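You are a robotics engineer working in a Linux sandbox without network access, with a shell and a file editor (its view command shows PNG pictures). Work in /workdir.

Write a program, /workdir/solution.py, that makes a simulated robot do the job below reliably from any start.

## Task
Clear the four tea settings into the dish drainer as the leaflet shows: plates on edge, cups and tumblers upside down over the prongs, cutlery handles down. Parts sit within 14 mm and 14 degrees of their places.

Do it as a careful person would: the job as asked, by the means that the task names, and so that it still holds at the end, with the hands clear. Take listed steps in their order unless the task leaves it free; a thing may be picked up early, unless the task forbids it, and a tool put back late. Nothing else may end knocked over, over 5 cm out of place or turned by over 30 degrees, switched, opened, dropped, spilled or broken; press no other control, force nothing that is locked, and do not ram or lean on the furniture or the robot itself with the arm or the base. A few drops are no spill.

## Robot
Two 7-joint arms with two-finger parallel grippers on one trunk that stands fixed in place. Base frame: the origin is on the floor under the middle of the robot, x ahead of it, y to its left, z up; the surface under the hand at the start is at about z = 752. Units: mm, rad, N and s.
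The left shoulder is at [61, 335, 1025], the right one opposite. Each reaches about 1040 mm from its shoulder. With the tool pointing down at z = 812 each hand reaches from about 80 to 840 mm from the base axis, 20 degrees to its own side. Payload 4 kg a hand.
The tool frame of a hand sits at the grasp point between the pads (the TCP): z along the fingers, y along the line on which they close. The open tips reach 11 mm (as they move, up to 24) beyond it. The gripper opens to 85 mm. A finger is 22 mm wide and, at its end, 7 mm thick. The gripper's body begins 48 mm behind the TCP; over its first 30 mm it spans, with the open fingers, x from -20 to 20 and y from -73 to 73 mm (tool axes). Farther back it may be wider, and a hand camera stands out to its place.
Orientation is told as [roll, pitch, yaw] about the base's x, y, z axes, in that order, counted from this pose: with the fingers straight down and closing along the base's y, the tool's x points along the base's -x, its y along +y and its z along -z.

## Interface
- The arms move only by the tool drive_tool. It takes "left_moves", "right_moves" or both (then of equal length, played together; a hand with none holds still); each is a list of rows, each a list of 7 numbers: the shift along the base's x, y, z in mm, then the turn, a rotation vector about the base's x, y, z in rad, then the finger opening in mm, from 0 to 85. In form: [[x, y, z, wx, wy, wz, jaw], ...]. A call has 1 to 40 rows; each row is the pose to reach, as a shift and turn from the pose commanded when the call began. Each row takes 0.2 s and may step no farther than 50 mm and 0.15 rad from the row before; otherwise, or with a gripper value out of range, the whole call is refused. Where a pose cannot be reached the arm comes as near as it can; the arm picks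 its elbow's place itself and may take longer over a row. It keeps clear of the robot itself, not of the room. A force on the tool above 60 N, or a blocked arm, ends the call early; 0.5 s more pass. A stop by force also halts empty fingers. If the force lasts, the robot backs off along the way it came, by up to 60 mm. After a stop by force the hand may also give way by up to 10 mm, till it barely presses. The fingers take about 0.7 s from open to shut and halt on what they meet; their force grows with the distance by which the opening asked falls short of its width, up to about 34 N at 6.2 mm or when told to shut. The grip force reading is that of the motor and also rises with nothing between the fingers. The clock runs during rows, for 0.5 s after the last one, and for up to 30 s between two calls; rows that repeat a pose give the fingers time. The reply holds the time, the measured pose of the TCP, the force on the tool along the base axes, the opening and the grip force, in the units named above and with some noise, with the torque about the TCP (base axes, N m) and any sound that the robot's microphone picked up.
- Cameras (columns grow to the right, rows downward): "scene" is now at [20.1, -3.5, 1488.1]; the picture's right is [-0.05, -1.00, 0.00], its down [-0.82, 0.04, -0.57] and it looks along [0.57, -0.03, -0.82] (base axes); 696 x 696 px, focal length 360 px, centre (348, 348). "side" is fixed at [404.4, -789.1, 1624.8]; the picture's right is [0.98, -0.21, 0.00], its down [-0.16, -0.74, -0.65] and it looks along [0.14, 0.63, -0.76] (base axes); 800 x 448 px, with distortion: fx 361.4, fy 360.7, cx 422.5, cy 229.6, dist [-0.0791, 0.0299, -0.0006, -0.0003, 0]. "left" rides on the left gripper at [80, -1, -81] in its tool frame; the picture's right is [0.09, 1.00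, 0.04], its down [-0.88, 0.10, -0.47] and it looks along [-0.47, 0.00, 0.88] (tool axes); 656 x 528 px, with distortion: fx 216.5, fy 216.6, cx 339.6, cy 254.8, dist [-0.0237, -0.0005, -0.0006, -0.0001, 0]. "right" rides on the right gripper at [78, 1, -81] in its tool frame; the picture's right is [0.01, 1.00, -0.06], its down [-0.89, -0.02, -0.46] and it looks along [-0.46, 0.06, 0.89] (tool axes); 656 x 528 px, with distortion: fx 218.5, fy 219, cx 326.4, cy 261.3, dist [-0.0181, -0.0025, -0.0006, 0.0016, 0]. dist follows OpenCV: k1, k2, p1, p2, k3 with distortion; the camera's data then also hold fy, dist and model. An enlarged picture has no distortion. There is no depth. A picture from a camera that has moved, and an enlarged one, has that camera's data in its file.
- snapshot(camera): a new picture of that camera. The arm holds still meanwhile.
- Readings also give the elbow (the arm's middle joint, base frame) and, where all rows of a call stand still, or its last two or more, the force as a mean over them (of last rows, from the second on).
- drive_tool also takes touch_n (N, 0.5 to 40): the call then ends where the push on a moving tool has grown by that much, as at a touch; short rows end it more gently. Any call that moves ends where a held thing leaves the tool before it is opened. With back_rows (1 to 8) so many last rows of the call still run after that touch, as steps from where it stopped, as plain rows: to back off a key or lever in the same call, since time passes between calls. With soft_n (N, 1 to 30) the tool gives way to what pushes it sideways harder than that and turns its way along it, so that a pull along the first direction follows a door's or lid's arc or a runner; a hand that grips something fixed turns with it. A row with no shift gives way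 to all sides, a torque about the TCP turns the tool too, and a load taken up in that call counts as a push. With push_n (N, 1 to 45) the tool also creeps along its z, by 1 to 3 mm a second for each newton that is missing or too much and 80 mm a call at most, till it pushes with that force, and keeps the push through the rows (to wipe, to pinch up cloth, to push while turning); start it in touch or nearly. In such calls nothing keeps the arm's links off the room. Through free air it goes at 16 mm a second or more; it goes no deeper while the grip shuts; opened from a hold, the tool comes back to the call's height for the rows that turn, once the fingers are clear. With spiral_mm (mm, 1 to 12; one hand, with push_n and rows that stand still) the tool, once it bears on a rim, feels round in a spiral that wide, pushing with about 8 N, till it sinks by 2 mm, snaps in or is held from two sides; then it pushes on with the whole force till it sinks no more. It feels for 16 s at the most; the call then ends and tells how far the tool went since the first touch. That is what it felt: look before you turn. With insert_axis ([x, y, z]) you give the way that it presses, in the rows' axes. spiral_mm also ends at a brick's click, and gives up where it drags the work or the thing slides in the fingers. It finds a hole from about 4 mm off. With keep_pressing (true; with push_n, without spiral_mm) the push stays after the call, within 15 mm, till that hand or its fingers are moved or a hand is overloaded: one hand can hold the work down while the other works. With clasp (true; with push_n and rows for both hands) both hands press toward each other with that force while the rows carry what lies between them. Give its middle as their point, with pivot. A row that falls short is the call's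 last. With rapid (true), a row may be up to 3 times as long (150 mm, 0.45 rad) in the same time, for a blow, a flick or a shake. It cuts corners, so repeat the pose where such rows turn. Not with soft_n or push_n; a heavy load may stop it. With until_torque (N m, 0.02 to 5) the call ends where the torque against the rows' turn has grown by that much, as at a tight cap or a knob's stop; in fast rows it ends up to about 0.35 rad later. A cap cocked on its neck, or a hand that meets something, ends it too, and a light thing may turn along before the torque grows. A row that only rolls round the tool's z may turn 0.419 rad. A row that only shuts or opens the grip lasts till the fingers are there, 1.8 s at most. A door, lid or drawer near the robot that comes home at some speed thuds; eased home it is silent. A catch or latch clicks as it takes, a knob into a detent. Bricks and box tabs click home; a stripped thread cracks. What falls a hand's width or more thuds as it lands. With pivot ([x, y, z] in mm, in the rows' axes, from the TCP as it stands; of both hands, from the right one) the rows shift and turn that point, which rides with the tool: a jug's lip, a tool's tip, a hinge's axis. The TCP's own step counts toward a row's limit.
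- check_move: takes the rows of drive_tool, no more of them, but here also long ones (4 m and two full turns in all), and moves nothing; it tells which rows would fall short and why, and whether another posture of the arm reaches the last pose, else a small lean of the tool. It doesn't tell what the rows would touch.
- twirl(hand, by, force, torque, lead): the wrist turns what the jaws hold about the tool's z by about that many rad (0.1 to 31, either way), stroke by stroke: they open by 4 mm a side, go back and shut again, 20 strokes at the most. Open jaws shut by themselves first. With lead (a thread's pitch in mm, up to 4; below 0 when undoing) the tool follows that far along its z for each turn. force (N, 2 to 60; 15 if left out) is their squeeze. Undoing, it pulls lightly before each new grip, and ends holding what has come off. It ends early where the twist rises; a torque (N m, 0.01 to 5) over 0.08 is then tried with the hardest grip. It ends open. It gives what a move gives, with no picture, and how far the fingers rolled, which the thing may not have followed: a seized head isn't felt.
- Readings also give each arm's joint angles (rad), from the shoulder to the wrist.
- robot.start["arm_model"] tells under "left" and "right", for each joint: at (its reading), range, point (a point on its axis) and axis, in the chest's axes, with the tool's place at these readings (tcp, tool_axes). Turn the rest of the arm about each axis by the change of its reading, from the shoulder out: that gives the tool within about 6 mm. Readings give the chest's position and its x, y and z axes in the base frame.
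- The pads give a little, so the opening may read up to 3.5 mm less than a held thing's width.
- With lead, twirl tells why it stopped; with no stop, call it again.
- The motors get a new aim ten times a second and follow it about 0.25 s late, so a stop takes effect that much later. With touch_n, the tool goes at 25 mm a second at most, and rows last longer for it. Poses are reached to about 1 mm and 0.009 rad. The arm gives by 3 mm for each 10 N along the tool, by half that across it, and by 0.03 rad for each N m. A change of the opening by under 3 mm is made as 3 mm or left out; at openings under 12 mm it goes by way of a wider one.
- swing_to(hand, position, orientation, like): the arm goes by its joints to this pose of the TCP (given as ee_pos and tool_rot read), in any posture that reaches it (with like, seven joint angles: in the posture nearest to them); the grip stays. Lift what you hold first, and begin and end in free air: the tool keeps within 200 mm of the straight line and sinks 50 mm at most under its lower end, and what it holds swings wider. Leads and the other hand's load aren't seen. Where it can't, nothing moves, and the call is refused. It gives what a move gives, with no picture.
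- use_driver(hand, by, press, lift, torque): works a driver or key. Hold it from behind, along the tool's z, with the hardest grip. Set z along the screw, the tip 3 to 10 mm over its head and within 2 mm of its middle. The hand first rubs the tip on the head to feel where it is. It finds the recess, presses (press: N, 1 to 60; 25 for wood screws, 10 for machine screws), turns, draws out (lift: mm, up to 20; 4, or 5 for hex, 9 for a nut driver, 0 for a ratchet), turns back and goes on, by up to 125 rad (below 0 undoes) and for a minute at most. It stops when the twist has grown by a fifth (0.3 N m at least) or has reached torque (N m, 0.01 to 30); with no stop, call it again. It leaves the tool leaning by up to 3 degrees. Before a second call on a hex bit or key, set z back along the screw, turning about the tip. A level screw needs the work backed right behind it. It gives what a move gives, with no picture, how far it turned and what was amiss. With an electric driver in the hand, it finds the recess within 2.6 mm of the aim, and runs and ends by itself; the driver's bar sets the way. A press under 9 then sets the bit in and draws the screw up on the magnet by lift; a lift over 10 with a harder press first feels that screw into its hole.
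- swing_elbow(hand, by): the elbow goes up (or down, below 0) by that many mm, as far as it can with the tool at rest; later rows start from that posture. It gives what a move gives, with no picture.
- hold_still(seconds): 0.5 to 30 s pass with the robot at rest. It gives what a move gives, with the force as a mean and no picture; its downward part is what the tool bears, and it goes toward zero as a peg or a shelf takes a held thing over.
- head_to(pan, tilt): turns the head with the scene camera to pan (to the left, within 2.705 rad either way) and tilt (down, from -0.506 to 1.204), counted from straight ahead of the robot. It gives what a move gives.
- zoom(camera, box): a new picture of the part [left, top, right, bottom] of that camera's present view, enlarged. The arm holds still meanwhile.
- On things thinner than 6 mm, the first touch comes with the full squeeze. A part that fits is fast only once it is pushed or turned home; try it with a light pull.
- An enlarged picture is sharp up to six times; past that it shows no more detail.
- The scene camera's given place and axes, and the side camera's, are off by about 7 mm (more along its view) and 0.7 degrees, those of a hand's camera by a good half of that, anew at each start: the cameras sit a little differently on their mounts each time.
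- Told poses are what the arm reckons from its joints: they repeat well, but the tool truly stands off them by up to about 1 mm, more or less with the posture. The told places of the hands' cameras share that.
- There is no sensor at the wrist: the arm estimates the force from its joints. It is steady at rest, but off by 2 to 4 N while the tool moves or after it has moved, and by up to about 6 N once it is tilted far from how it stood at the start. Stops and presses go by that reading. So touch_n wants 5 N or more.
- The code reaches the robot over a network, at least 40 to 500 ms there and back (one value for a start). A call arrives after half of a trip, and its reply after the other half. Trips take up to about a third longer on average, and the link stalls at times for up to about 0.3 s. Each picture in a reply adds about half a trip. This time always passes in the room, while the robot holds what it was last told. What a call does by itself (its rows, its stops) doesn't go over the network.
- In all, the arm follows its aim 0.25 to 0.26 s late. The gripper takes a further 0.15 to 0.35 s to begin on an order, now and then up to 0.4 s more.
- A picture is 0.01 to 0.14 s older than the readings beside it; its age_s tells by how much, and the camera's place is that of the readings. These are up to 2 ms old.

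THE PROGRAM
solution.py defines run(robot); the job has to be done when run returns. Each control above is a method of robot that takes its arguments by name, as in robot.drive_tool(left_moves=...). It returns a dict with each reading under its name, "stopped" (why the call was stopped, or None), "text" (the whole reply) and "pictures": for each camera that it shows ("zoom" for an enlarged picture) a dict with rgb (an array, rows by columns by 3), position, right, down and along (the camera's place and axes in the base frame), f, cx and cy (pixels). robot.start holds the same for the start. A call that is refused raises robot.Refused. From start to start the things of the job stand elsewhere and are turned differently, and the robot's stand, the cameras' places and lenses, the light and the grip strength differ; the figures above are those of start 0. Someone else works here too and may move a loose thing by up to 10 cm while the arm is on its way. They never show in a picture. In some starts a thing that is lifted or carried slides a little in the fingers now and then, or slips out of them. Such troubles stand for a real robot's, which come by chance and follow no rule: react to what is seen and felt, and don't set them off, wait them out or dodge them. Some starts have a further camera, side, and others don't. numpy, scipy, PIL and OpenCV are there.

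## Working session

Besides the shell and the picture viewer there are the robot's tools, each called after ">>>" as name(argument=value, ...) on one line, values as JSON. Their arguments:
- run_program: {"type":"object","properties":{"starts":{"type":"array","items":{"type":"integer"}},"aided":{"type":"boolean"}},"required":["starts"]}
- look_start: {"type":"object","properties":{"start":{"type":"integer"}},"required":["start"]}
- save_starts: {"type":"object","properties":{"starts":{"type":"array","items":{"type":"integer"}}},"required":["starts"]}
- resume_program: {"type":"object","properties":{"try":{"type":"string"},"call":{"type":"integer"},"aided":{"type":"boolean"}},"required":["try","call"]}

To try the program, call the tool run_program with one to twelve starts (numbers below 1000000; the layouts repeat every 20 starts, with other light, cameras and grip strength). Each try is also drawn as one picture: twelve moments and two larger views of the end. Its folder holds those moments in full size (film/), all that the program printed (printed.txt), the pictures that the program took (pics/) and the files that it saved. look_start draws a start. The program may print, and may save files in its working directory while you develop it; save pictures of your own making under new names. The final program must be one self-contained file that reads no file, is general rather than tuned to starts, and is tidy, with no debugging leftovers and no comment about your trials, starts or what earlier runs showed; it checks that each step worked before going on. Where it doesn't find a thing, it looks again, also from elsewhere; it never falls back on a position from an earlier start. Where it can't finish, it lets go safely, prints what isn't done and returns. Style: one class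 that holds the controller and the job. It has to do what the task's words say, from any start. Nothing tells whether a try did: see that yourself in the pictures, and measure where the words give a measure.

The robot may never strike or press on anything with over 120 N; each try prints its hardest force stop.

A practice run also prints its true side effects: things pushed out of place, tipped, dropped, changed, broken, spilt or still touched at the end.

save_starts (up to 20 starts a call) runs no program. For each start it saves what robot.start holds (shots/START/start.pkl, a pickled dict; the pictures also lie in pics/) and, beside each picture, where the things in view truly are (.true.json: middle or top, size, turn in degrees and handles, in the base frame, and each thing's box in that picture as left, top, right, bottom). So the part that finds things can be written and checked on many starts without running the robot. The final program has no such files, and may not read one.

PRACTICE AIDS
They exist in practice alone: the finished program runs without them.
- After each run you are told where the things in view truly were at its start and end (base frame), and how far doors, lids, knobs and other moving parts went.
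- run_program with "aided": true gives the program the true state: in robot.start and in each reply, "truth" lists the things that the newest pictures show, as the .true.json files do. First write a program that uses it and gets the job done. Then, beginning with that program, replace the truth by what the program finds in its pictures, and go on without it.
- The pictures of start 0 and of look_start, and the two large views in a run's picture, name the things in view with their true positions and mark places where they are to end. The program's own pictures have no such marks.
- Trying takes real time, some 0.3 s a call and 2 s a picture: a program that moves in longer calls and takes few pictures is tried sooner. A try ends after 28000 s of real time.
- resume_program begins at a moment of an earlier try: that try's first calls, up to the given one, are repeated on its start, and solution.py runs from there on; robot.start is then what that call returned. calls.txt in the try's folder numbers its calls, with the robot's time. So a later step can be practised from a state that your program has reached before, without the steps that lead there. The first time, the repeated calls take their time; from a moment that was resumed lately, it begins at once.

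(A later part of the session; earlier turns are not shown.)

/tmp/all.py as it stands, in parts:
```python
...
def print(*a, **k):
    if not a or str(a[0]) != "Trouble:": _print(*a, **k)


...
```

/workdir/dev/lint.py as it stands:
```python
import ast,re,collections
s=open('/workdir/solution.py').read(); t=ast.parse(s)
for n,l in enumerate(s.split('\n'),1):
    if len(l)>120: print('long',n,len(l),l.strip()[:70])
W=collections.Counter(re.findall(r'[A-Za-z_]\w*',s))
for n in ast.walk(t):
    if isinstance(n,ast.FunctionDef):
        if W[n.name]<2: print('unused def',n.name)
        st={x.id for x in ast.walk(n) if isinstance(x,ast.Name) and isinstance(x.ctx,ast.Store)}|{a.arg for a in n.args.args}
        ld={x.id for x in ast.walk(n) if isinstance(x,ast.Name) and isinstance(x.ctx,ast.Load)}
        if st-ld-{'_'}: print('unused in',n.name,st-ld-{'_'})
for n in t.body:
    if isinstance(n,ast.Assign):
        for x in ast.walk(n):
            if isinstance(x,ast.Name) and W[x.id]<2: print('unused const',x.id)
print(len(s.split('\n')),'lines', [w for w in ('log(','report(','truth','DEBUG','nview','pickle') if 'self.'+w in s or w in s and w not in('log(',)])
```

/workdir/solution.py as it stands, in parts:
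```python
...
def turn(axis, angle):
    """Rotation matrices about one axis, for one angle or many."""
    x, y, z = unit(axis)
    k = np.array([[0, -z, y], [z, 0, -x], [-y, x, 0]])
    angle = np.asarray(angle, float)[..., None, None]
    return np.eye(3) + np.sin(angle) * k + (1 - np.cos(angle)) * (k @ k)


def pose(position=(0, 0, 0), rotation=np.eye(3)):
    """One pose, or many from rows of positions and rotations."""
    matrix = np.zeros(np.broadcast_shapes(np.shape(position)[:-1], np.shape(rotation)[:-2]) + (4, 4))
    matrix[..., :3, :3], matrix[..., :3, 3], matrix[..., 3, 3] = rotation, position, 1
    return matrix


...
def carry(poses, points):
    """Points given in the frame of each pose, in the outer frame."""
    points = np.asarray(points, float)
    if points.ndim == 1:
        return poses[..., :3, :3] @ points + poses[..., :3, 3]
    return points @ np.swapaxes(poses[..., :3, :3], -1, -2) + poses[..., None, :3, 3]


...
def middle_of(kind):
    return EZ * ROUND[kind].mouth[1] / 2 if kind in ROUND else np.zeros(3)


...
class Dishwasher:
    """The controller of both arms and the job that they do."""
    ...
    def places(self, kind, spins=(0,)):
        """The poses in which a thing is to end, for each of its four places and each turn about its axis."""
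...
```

View /workdir/dev/e1.png

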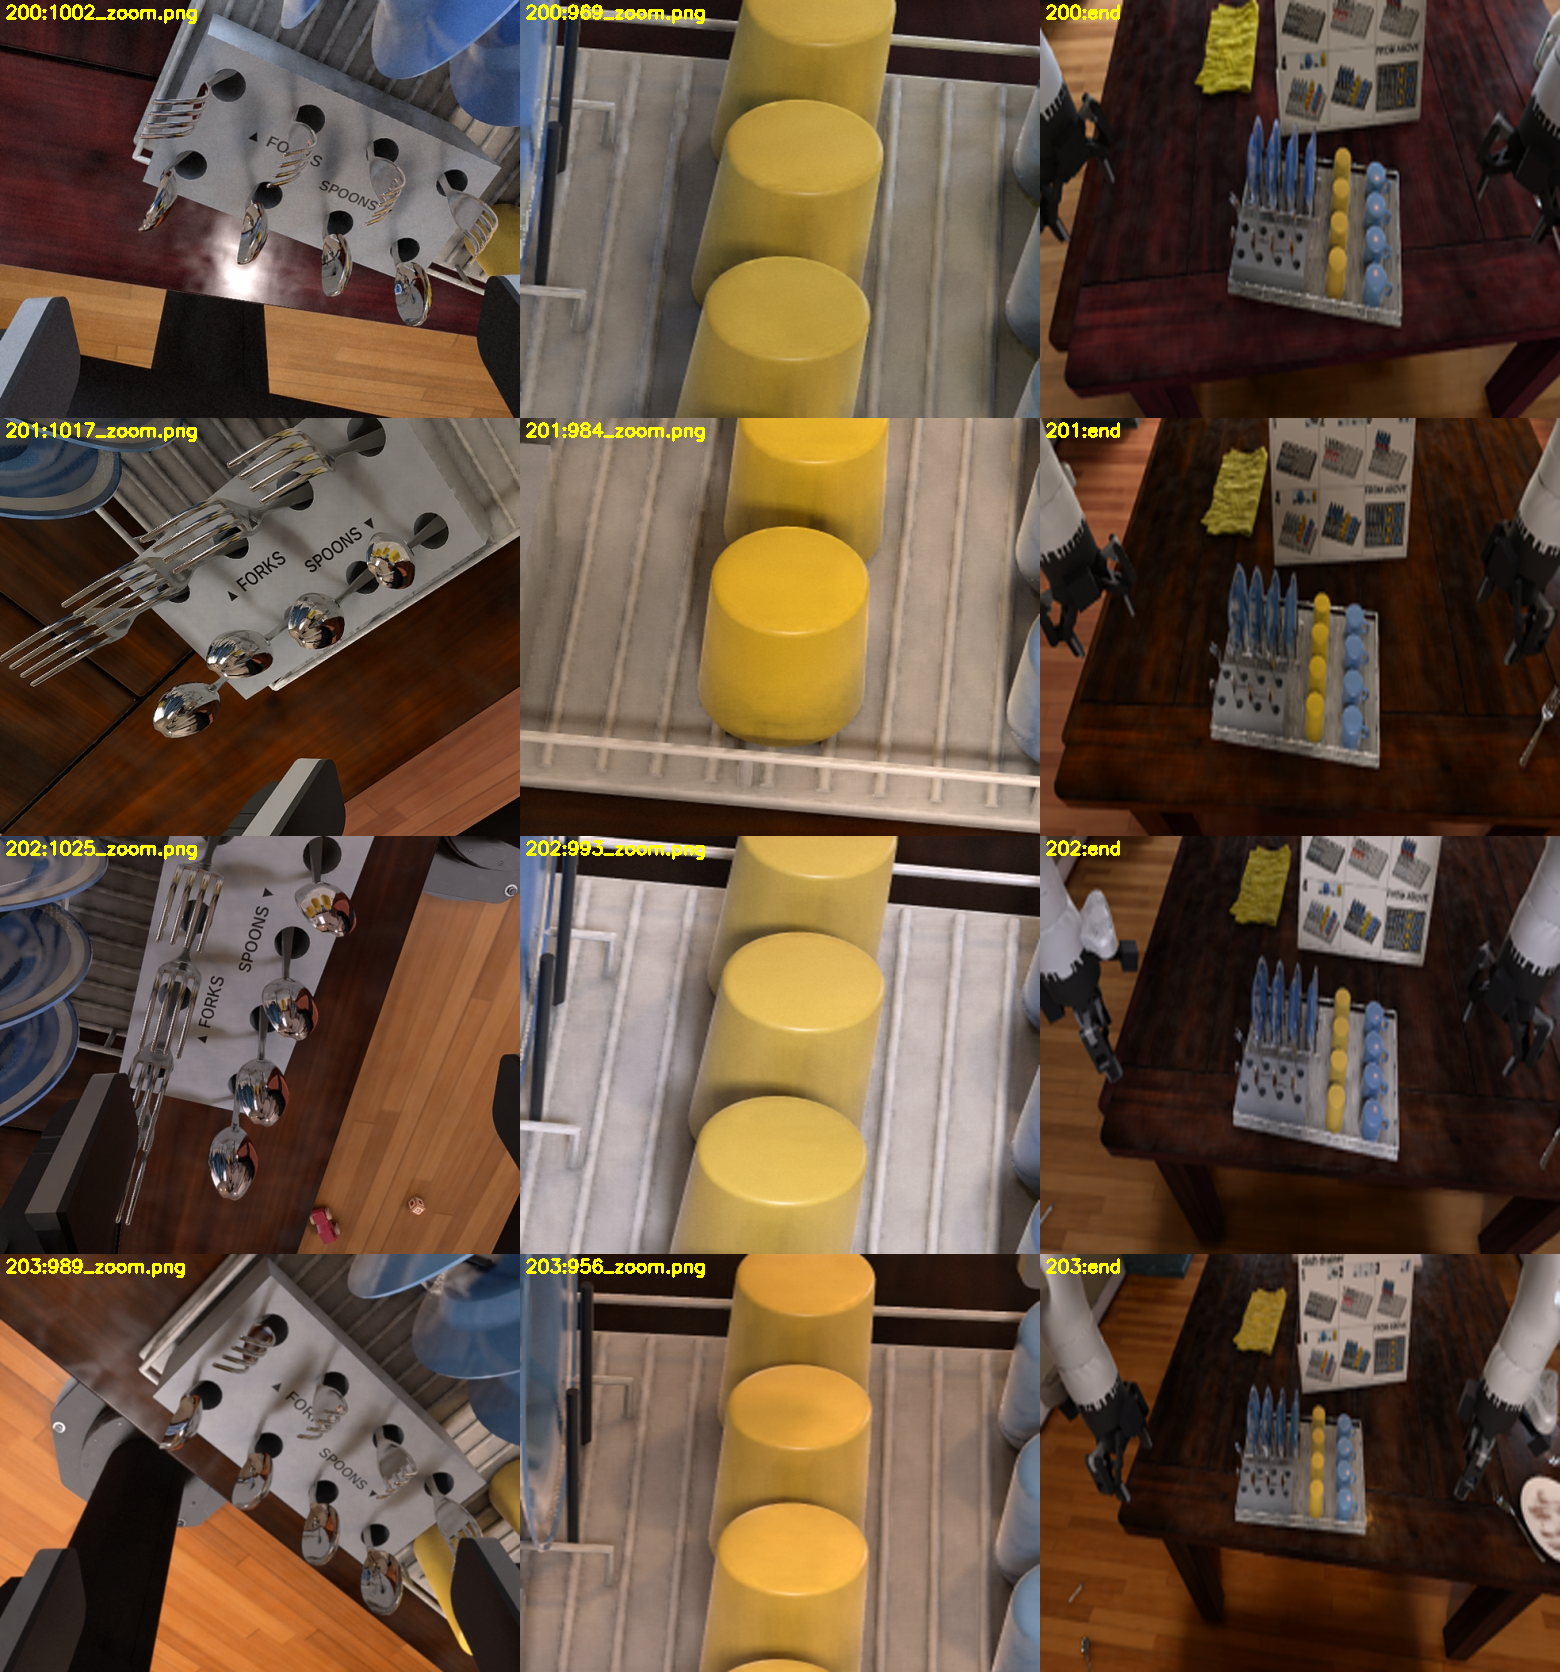

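View /workdir/dev/e2.png

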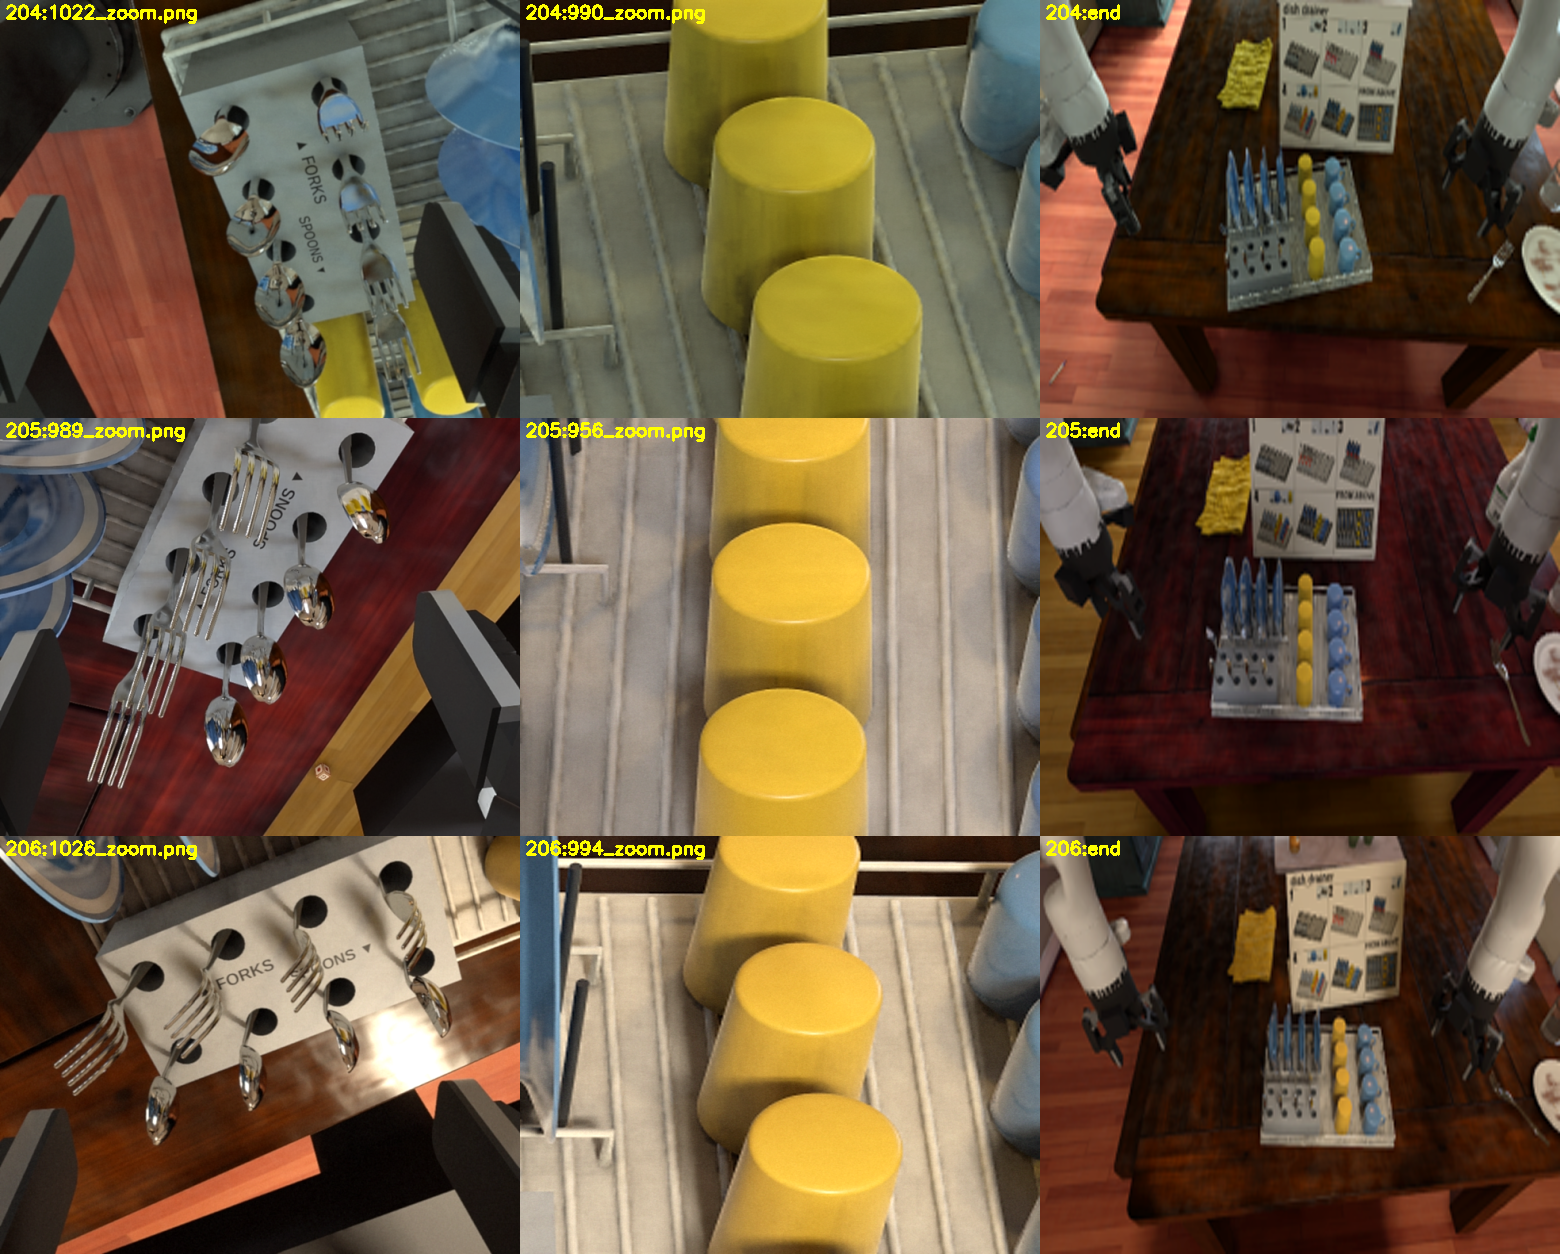

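View /workdir/dev/e3.png

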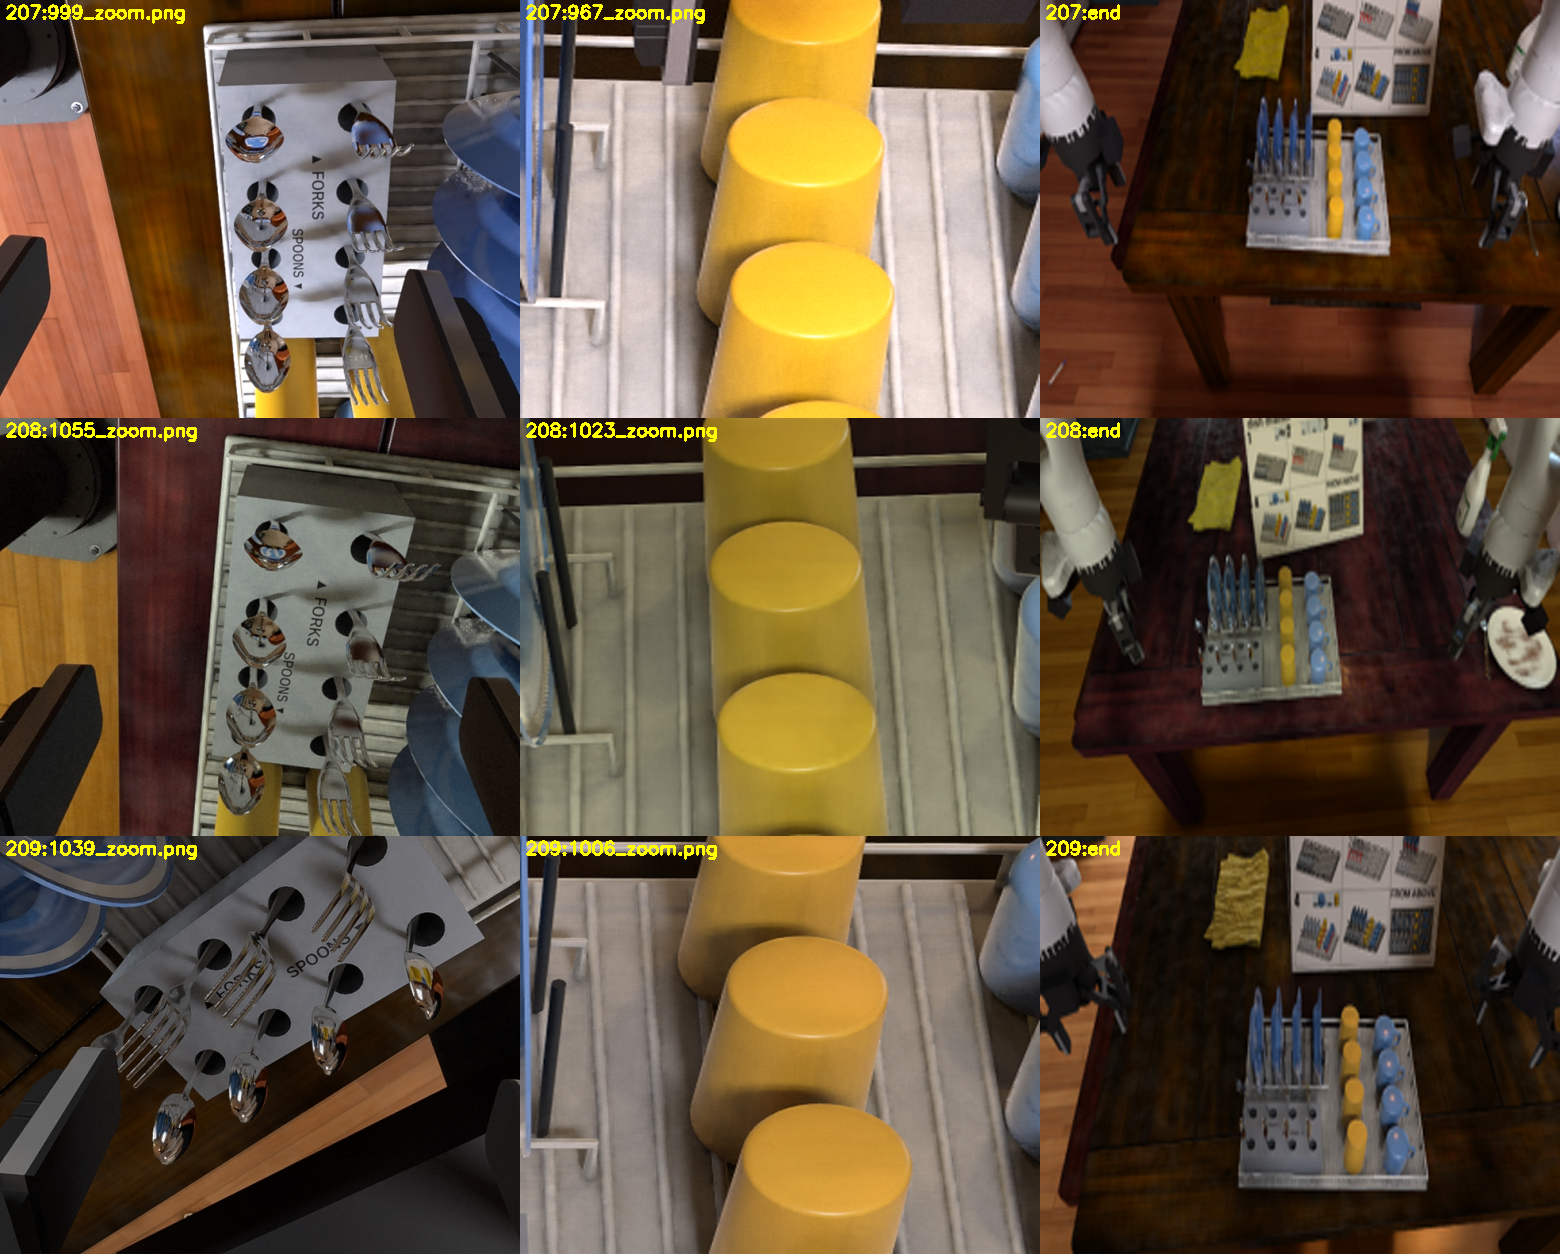

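```bash
cd /workdir && export OMP_NUM_THREADS=1 OPENBLAS_NUM_THREADS=1 && cmp solution.py runs/053_start200/solution.py && cmp solution.py sol_053.py && echo same && python3 dev/lint.py && cat > dev/t57.py <<'P'
# true end positions of run 053 (drainer, then plate fork spoon cup tumbler x3; x y z yaw) against the places
import sys; sys.path.insert(0,'/workdir')
import numpy as np, solution as S
D={200:"557 -53 799 -97|629 109 840 -7|505 7 826 74|458 8 819 83|506 -193 789 -101|519 -97 800 178|623 63 839 2|509 50 826 79|463 50 820 81|572 -201 789 -98|584 -105 800 -146|617 17 839 175|519 134 826 79|472 135 820 81|441 -186 789 -98|648 -113 800 -134",
201:"506 2 791 -97|579 167 832 -4|451 64 819 80|405 64 812 73|587 -155 780 -98|595 -56 792 33|573 120 833 175|457 107 818 81|409 107 811 92|454 -137 780 -98|468 -40 792 -52|567 74 831 172|467 192 818 80|419 193 812 92|523 -147 780 -96|532 -48 792 23",
202:"547 -59 794 -99|628 109 836 -10|494 7 822 80|445 10 816 79|625 -225 783 -97|437 -90 795 106|621 61 836 175|500 51 823 90|452 54 816 82|489 -202 783 -102|639 -123 795 -169|613 13 836 -18|516 139 823 80|467 142 816 78|555 -214 783 -101|505 -102 795 -14",
203:"602 -10 798 -94|666 155 837 115|545 48 825 84|500 47 819 86|622 -155 788 -95|630 -59 799 -47|663 109 838 177|550 91 824 82|503 89 819 84|688 -162 788 -94|566 -54 799 -110|659 63 837 172|555 175 825 85|509 174 819 78|493 -145 788 -95|694 -63 799 97",
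204:"546 9 799 -81|573 195 841 9|473 55 827 94|428 43 821 96|669 -124 788 -82|654 -23 800 -114|580 147 842 -169|468 100 827 95|420 88 821 97|602 -134 788 -81|587 -34 800 -94|587 98 841 15|455 189 827 98|407 176 821 99|467 -156 788 -82|519 -44 800 102",
205:"543 35 808 -91|596 206 848 2|483 90 835 86|436 85 829 83|638 -113 797 -91|575 -14 809 -156|595 159 848 -146|482 133 835 83|436 128 829 80|573 -112 797 -91|640 -14 809 82|595 113 848 6|483 219 834 86|435 214 829 91|508 -111 797 -91|508 -13 809 -22",
206:"515 -94 789 -91|569 77 829 0|455 -39 816 91|408 -43 810 87|414 -236 778 -91|546 -141 790 140|569 30 830 -3|456 4 817 87|410 0 810 91|609 -241 778 -91|481 -139 790 139|568 -16 829 -2|458 90 816 88|410 86 810 91|478 -238 778 -92|610 -142 790 -78",
207:"657 -59 802 -92|716 111 843 176|598 -2 830 83|552 -6 823 89|551 -199 792 -92|687 -107 803 -86|714 64 843 178|599 41 830 81|553 37 823 88|749 -208 792 -93|622 -104 803 -32|713 17 844 176|604 127 830 84|557 124 823 91|685 -206 792 -93|556 -103 803 2",
208:"590 90 790 -86|632 267 831 -174|525 141 818 89|479 133 812 93|633 -55 780 -85|560 39 791 -164|635 220 831 -168|522 184 819 94|470 263 811 91|500 -65 780 -86|628 44 791 -117|638 172 831 11|516 272 818 83|473 220 812 94|567 -60 780 -89|694 49 791 94",
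209:"479 -72 802 -90|532 105 843 37|417 -16 830 88|369 -21 823 85|377 -222 791 -91|512 -121 803 137|533 57 844 -3|417 28 830 80|369 23 823 85|578 -221 791 -89|445 -121 803 -164|532 8 843 -2|417 117 830 85|369 112 823 89|511 -221 791 -91|377 -121 803 -50"}
K=["plate","fork","spoon","cup","tumbler"]*3
for n,t in D.items():
    A=np.array([r.split() for r in t.split('|')],float); best=None
    for s in np.arange(.94,1.06,.002):
        d=S.Dishwasher.__new__(S.Dishwasher); d.scale=s; d.rack=S.pose(A[0,:3]-47.8*s*S.EZ,S.turn(S.EZ,A[0,3]*S.DEG))
        e=np.array([np.linalg.norm(S.carry(d.places(k)[:,0],s*(S.middle_of(k)+[10.2*(k=='cup'),0,1.1*(k=='plate')]))-a[:3],axis=1).min() for k,a in zip(K,A[1:])])
        c=(e.reshape(3,5)[:,3:]**2).sum()
        if best is None or c<best[0]: best=(c,s,e)
    print(n,'scale %.3f'%best[1],'worst mm',dict(zip(K,best[2].reshape(3,5).max(0).round(1).tolist())),'cup turn',np.abs(A[4::5,3]-A[0,3]).max())
P
python3 dev/t57.py; for s in 200 201 202 203 204 205 206 207 208 209; do echo $s $(cat runs/053_start$s/printed.txt); done; grep -n "#" solution.py | cut -c1-150
```

```text
same
unused def __init__
1938 lines []
200 scale 0.980 worst mm {'plate': 1.8, 'fork': 6.3, 'spoon': 1.8, 'cup': 1.5, 'tumbler': 1.7} cup turn 4.0
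201 scale 0.976 worst mm {'plate': 2.8, 'fork': 8.5, 'spoon': 4.5, 'cup': 2.7, 'tumbler': 2.7} cup turn 1.0
202 scale 1.018 worst mm {'plate': 1.8, 'fork': 8.0, 'spoon': 3.1, 'cup': 2.5, 'tumbler': 2.3} cup turn 3.0
203 scale 0.966 worst mm {'plate': 2.2, 'fork': 8.3, 'spoon': 3.2, 'cup': 3.1, 'tumbler': 1.6} cup turn 1.0
204 scale 1.012 worst mm {'plate': 3.9, 'fork': 9.7, 'spoon': 4.7, 'cup': 2.6, 'tumbler': 1.6} cup turn 1.0
205 scale 0.984 worst mm {'plate': 3.0, 'fork': 7.0, 'spoon': 4.0, 'cup': 1.4, 'tumbler': 2.2} cup turn 0.0
206 scale 0.970 worst mm {'plate': 3.3, 'fork': 8.3, 'spoon': 4.1, 'cup': 2.5, 'tumbler': 1.7} cup turn 1.0
207 scale 0.980 worst mm {'plate': 1.7, 'fork': 7.7, 'spoon': 2.7, 'cup': 3.8, 'tumbler': 1.7} cup turn 1.0
208 scale 0.998 worst mm {'plate': 1.6, 'fork': 7.4, 'spoon': 2.7, 'cup': 1.7, 'tumbler': 1.0} cup turn 3.0
209 scale 1.006 worst mm {'plate': 2.5, 'fork': 7.8, 'spoon': 2.7, 'cup': 2.3, 'tumbler': 1.6} cup turn 1.0
200 Trouble: a cup is no longer where it was All four settings are in the drainer.
201 Trouble: a spoon has rolled flat between the fingers All four settings are in the drainer.
202 Trouble: a cup slipped out of the left hand Trouble: a cup has slid in the fingers All four settings are in the drainer.
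203 All four settings are in the drainer.
204 Trouble: a plate slipped out of the right hand All four settings are in the drainer.
205 All four settings are in the drainer.
206 Trouble: a tumbler is no longer where it was All four settings are in the drainer.
207 All four settings are in the drainer.
208 Trouble: a spoon does not sit in its place All four settings are in the drainer.
209 Trouble: a cup slipped out of the right hand All four settings are in the drainer.
41:# Crockery: origin under the foot, z to the mouth, x to the handle; circles are (radius, z).
47:# A ring that shows white from above and blue from beneath: radius, both heights, least sine of the view's slope.
52:# Cutlery: origin in the middle, x to the head, z to the hollow side; rows are (x, half width, z).
61:# Lines past the ends and beside the neck, along which the edges of a wire would go on but not those of cutlery.
65:# Only the few edges that run across a slim piece tell where it lies lengthwise, so they count for more.
67:# The back of the spoon's bowl is what this map makes of the unit sphere below z = -0.6.
79:# Pictures tell the roll of a slim, shiny piece only roughly, so it counts for less against the piece.
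191:    # ------------------------------------------------------------------ kinematics
272:    # ------------------------------------------------------------------- clearance
394:    # -------------------------------------------------------------------- planning
436:    # ---------------------------------------------------------------------- moving
620:    # -------------------------------------------------------------------- pictures
699:    # ------------------------------------------------------- finding the drainer
850:    # ------------------------------------------------------------ matching outlines
1062:    # ------------------------------------------------------------ finding the things
1352:    # ------------------------------------------------------------- grips and places
1444:    # ------------------------------------------------------------------ picking up
1576:        # A slide has to show against a second background too.
1586:    # ---------------------------------------------------------------- handing over
1683:    # --------------------------------------------------------------------- placing
1696:        # Cutlery ends leaning on the hole's rim already, so that it does not topple and roll when let go.
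1814:            # Its far side rests on the table now; the near side comes down on the opened fingers.
1826:    # --------------------------------------------------------------------- the job
```

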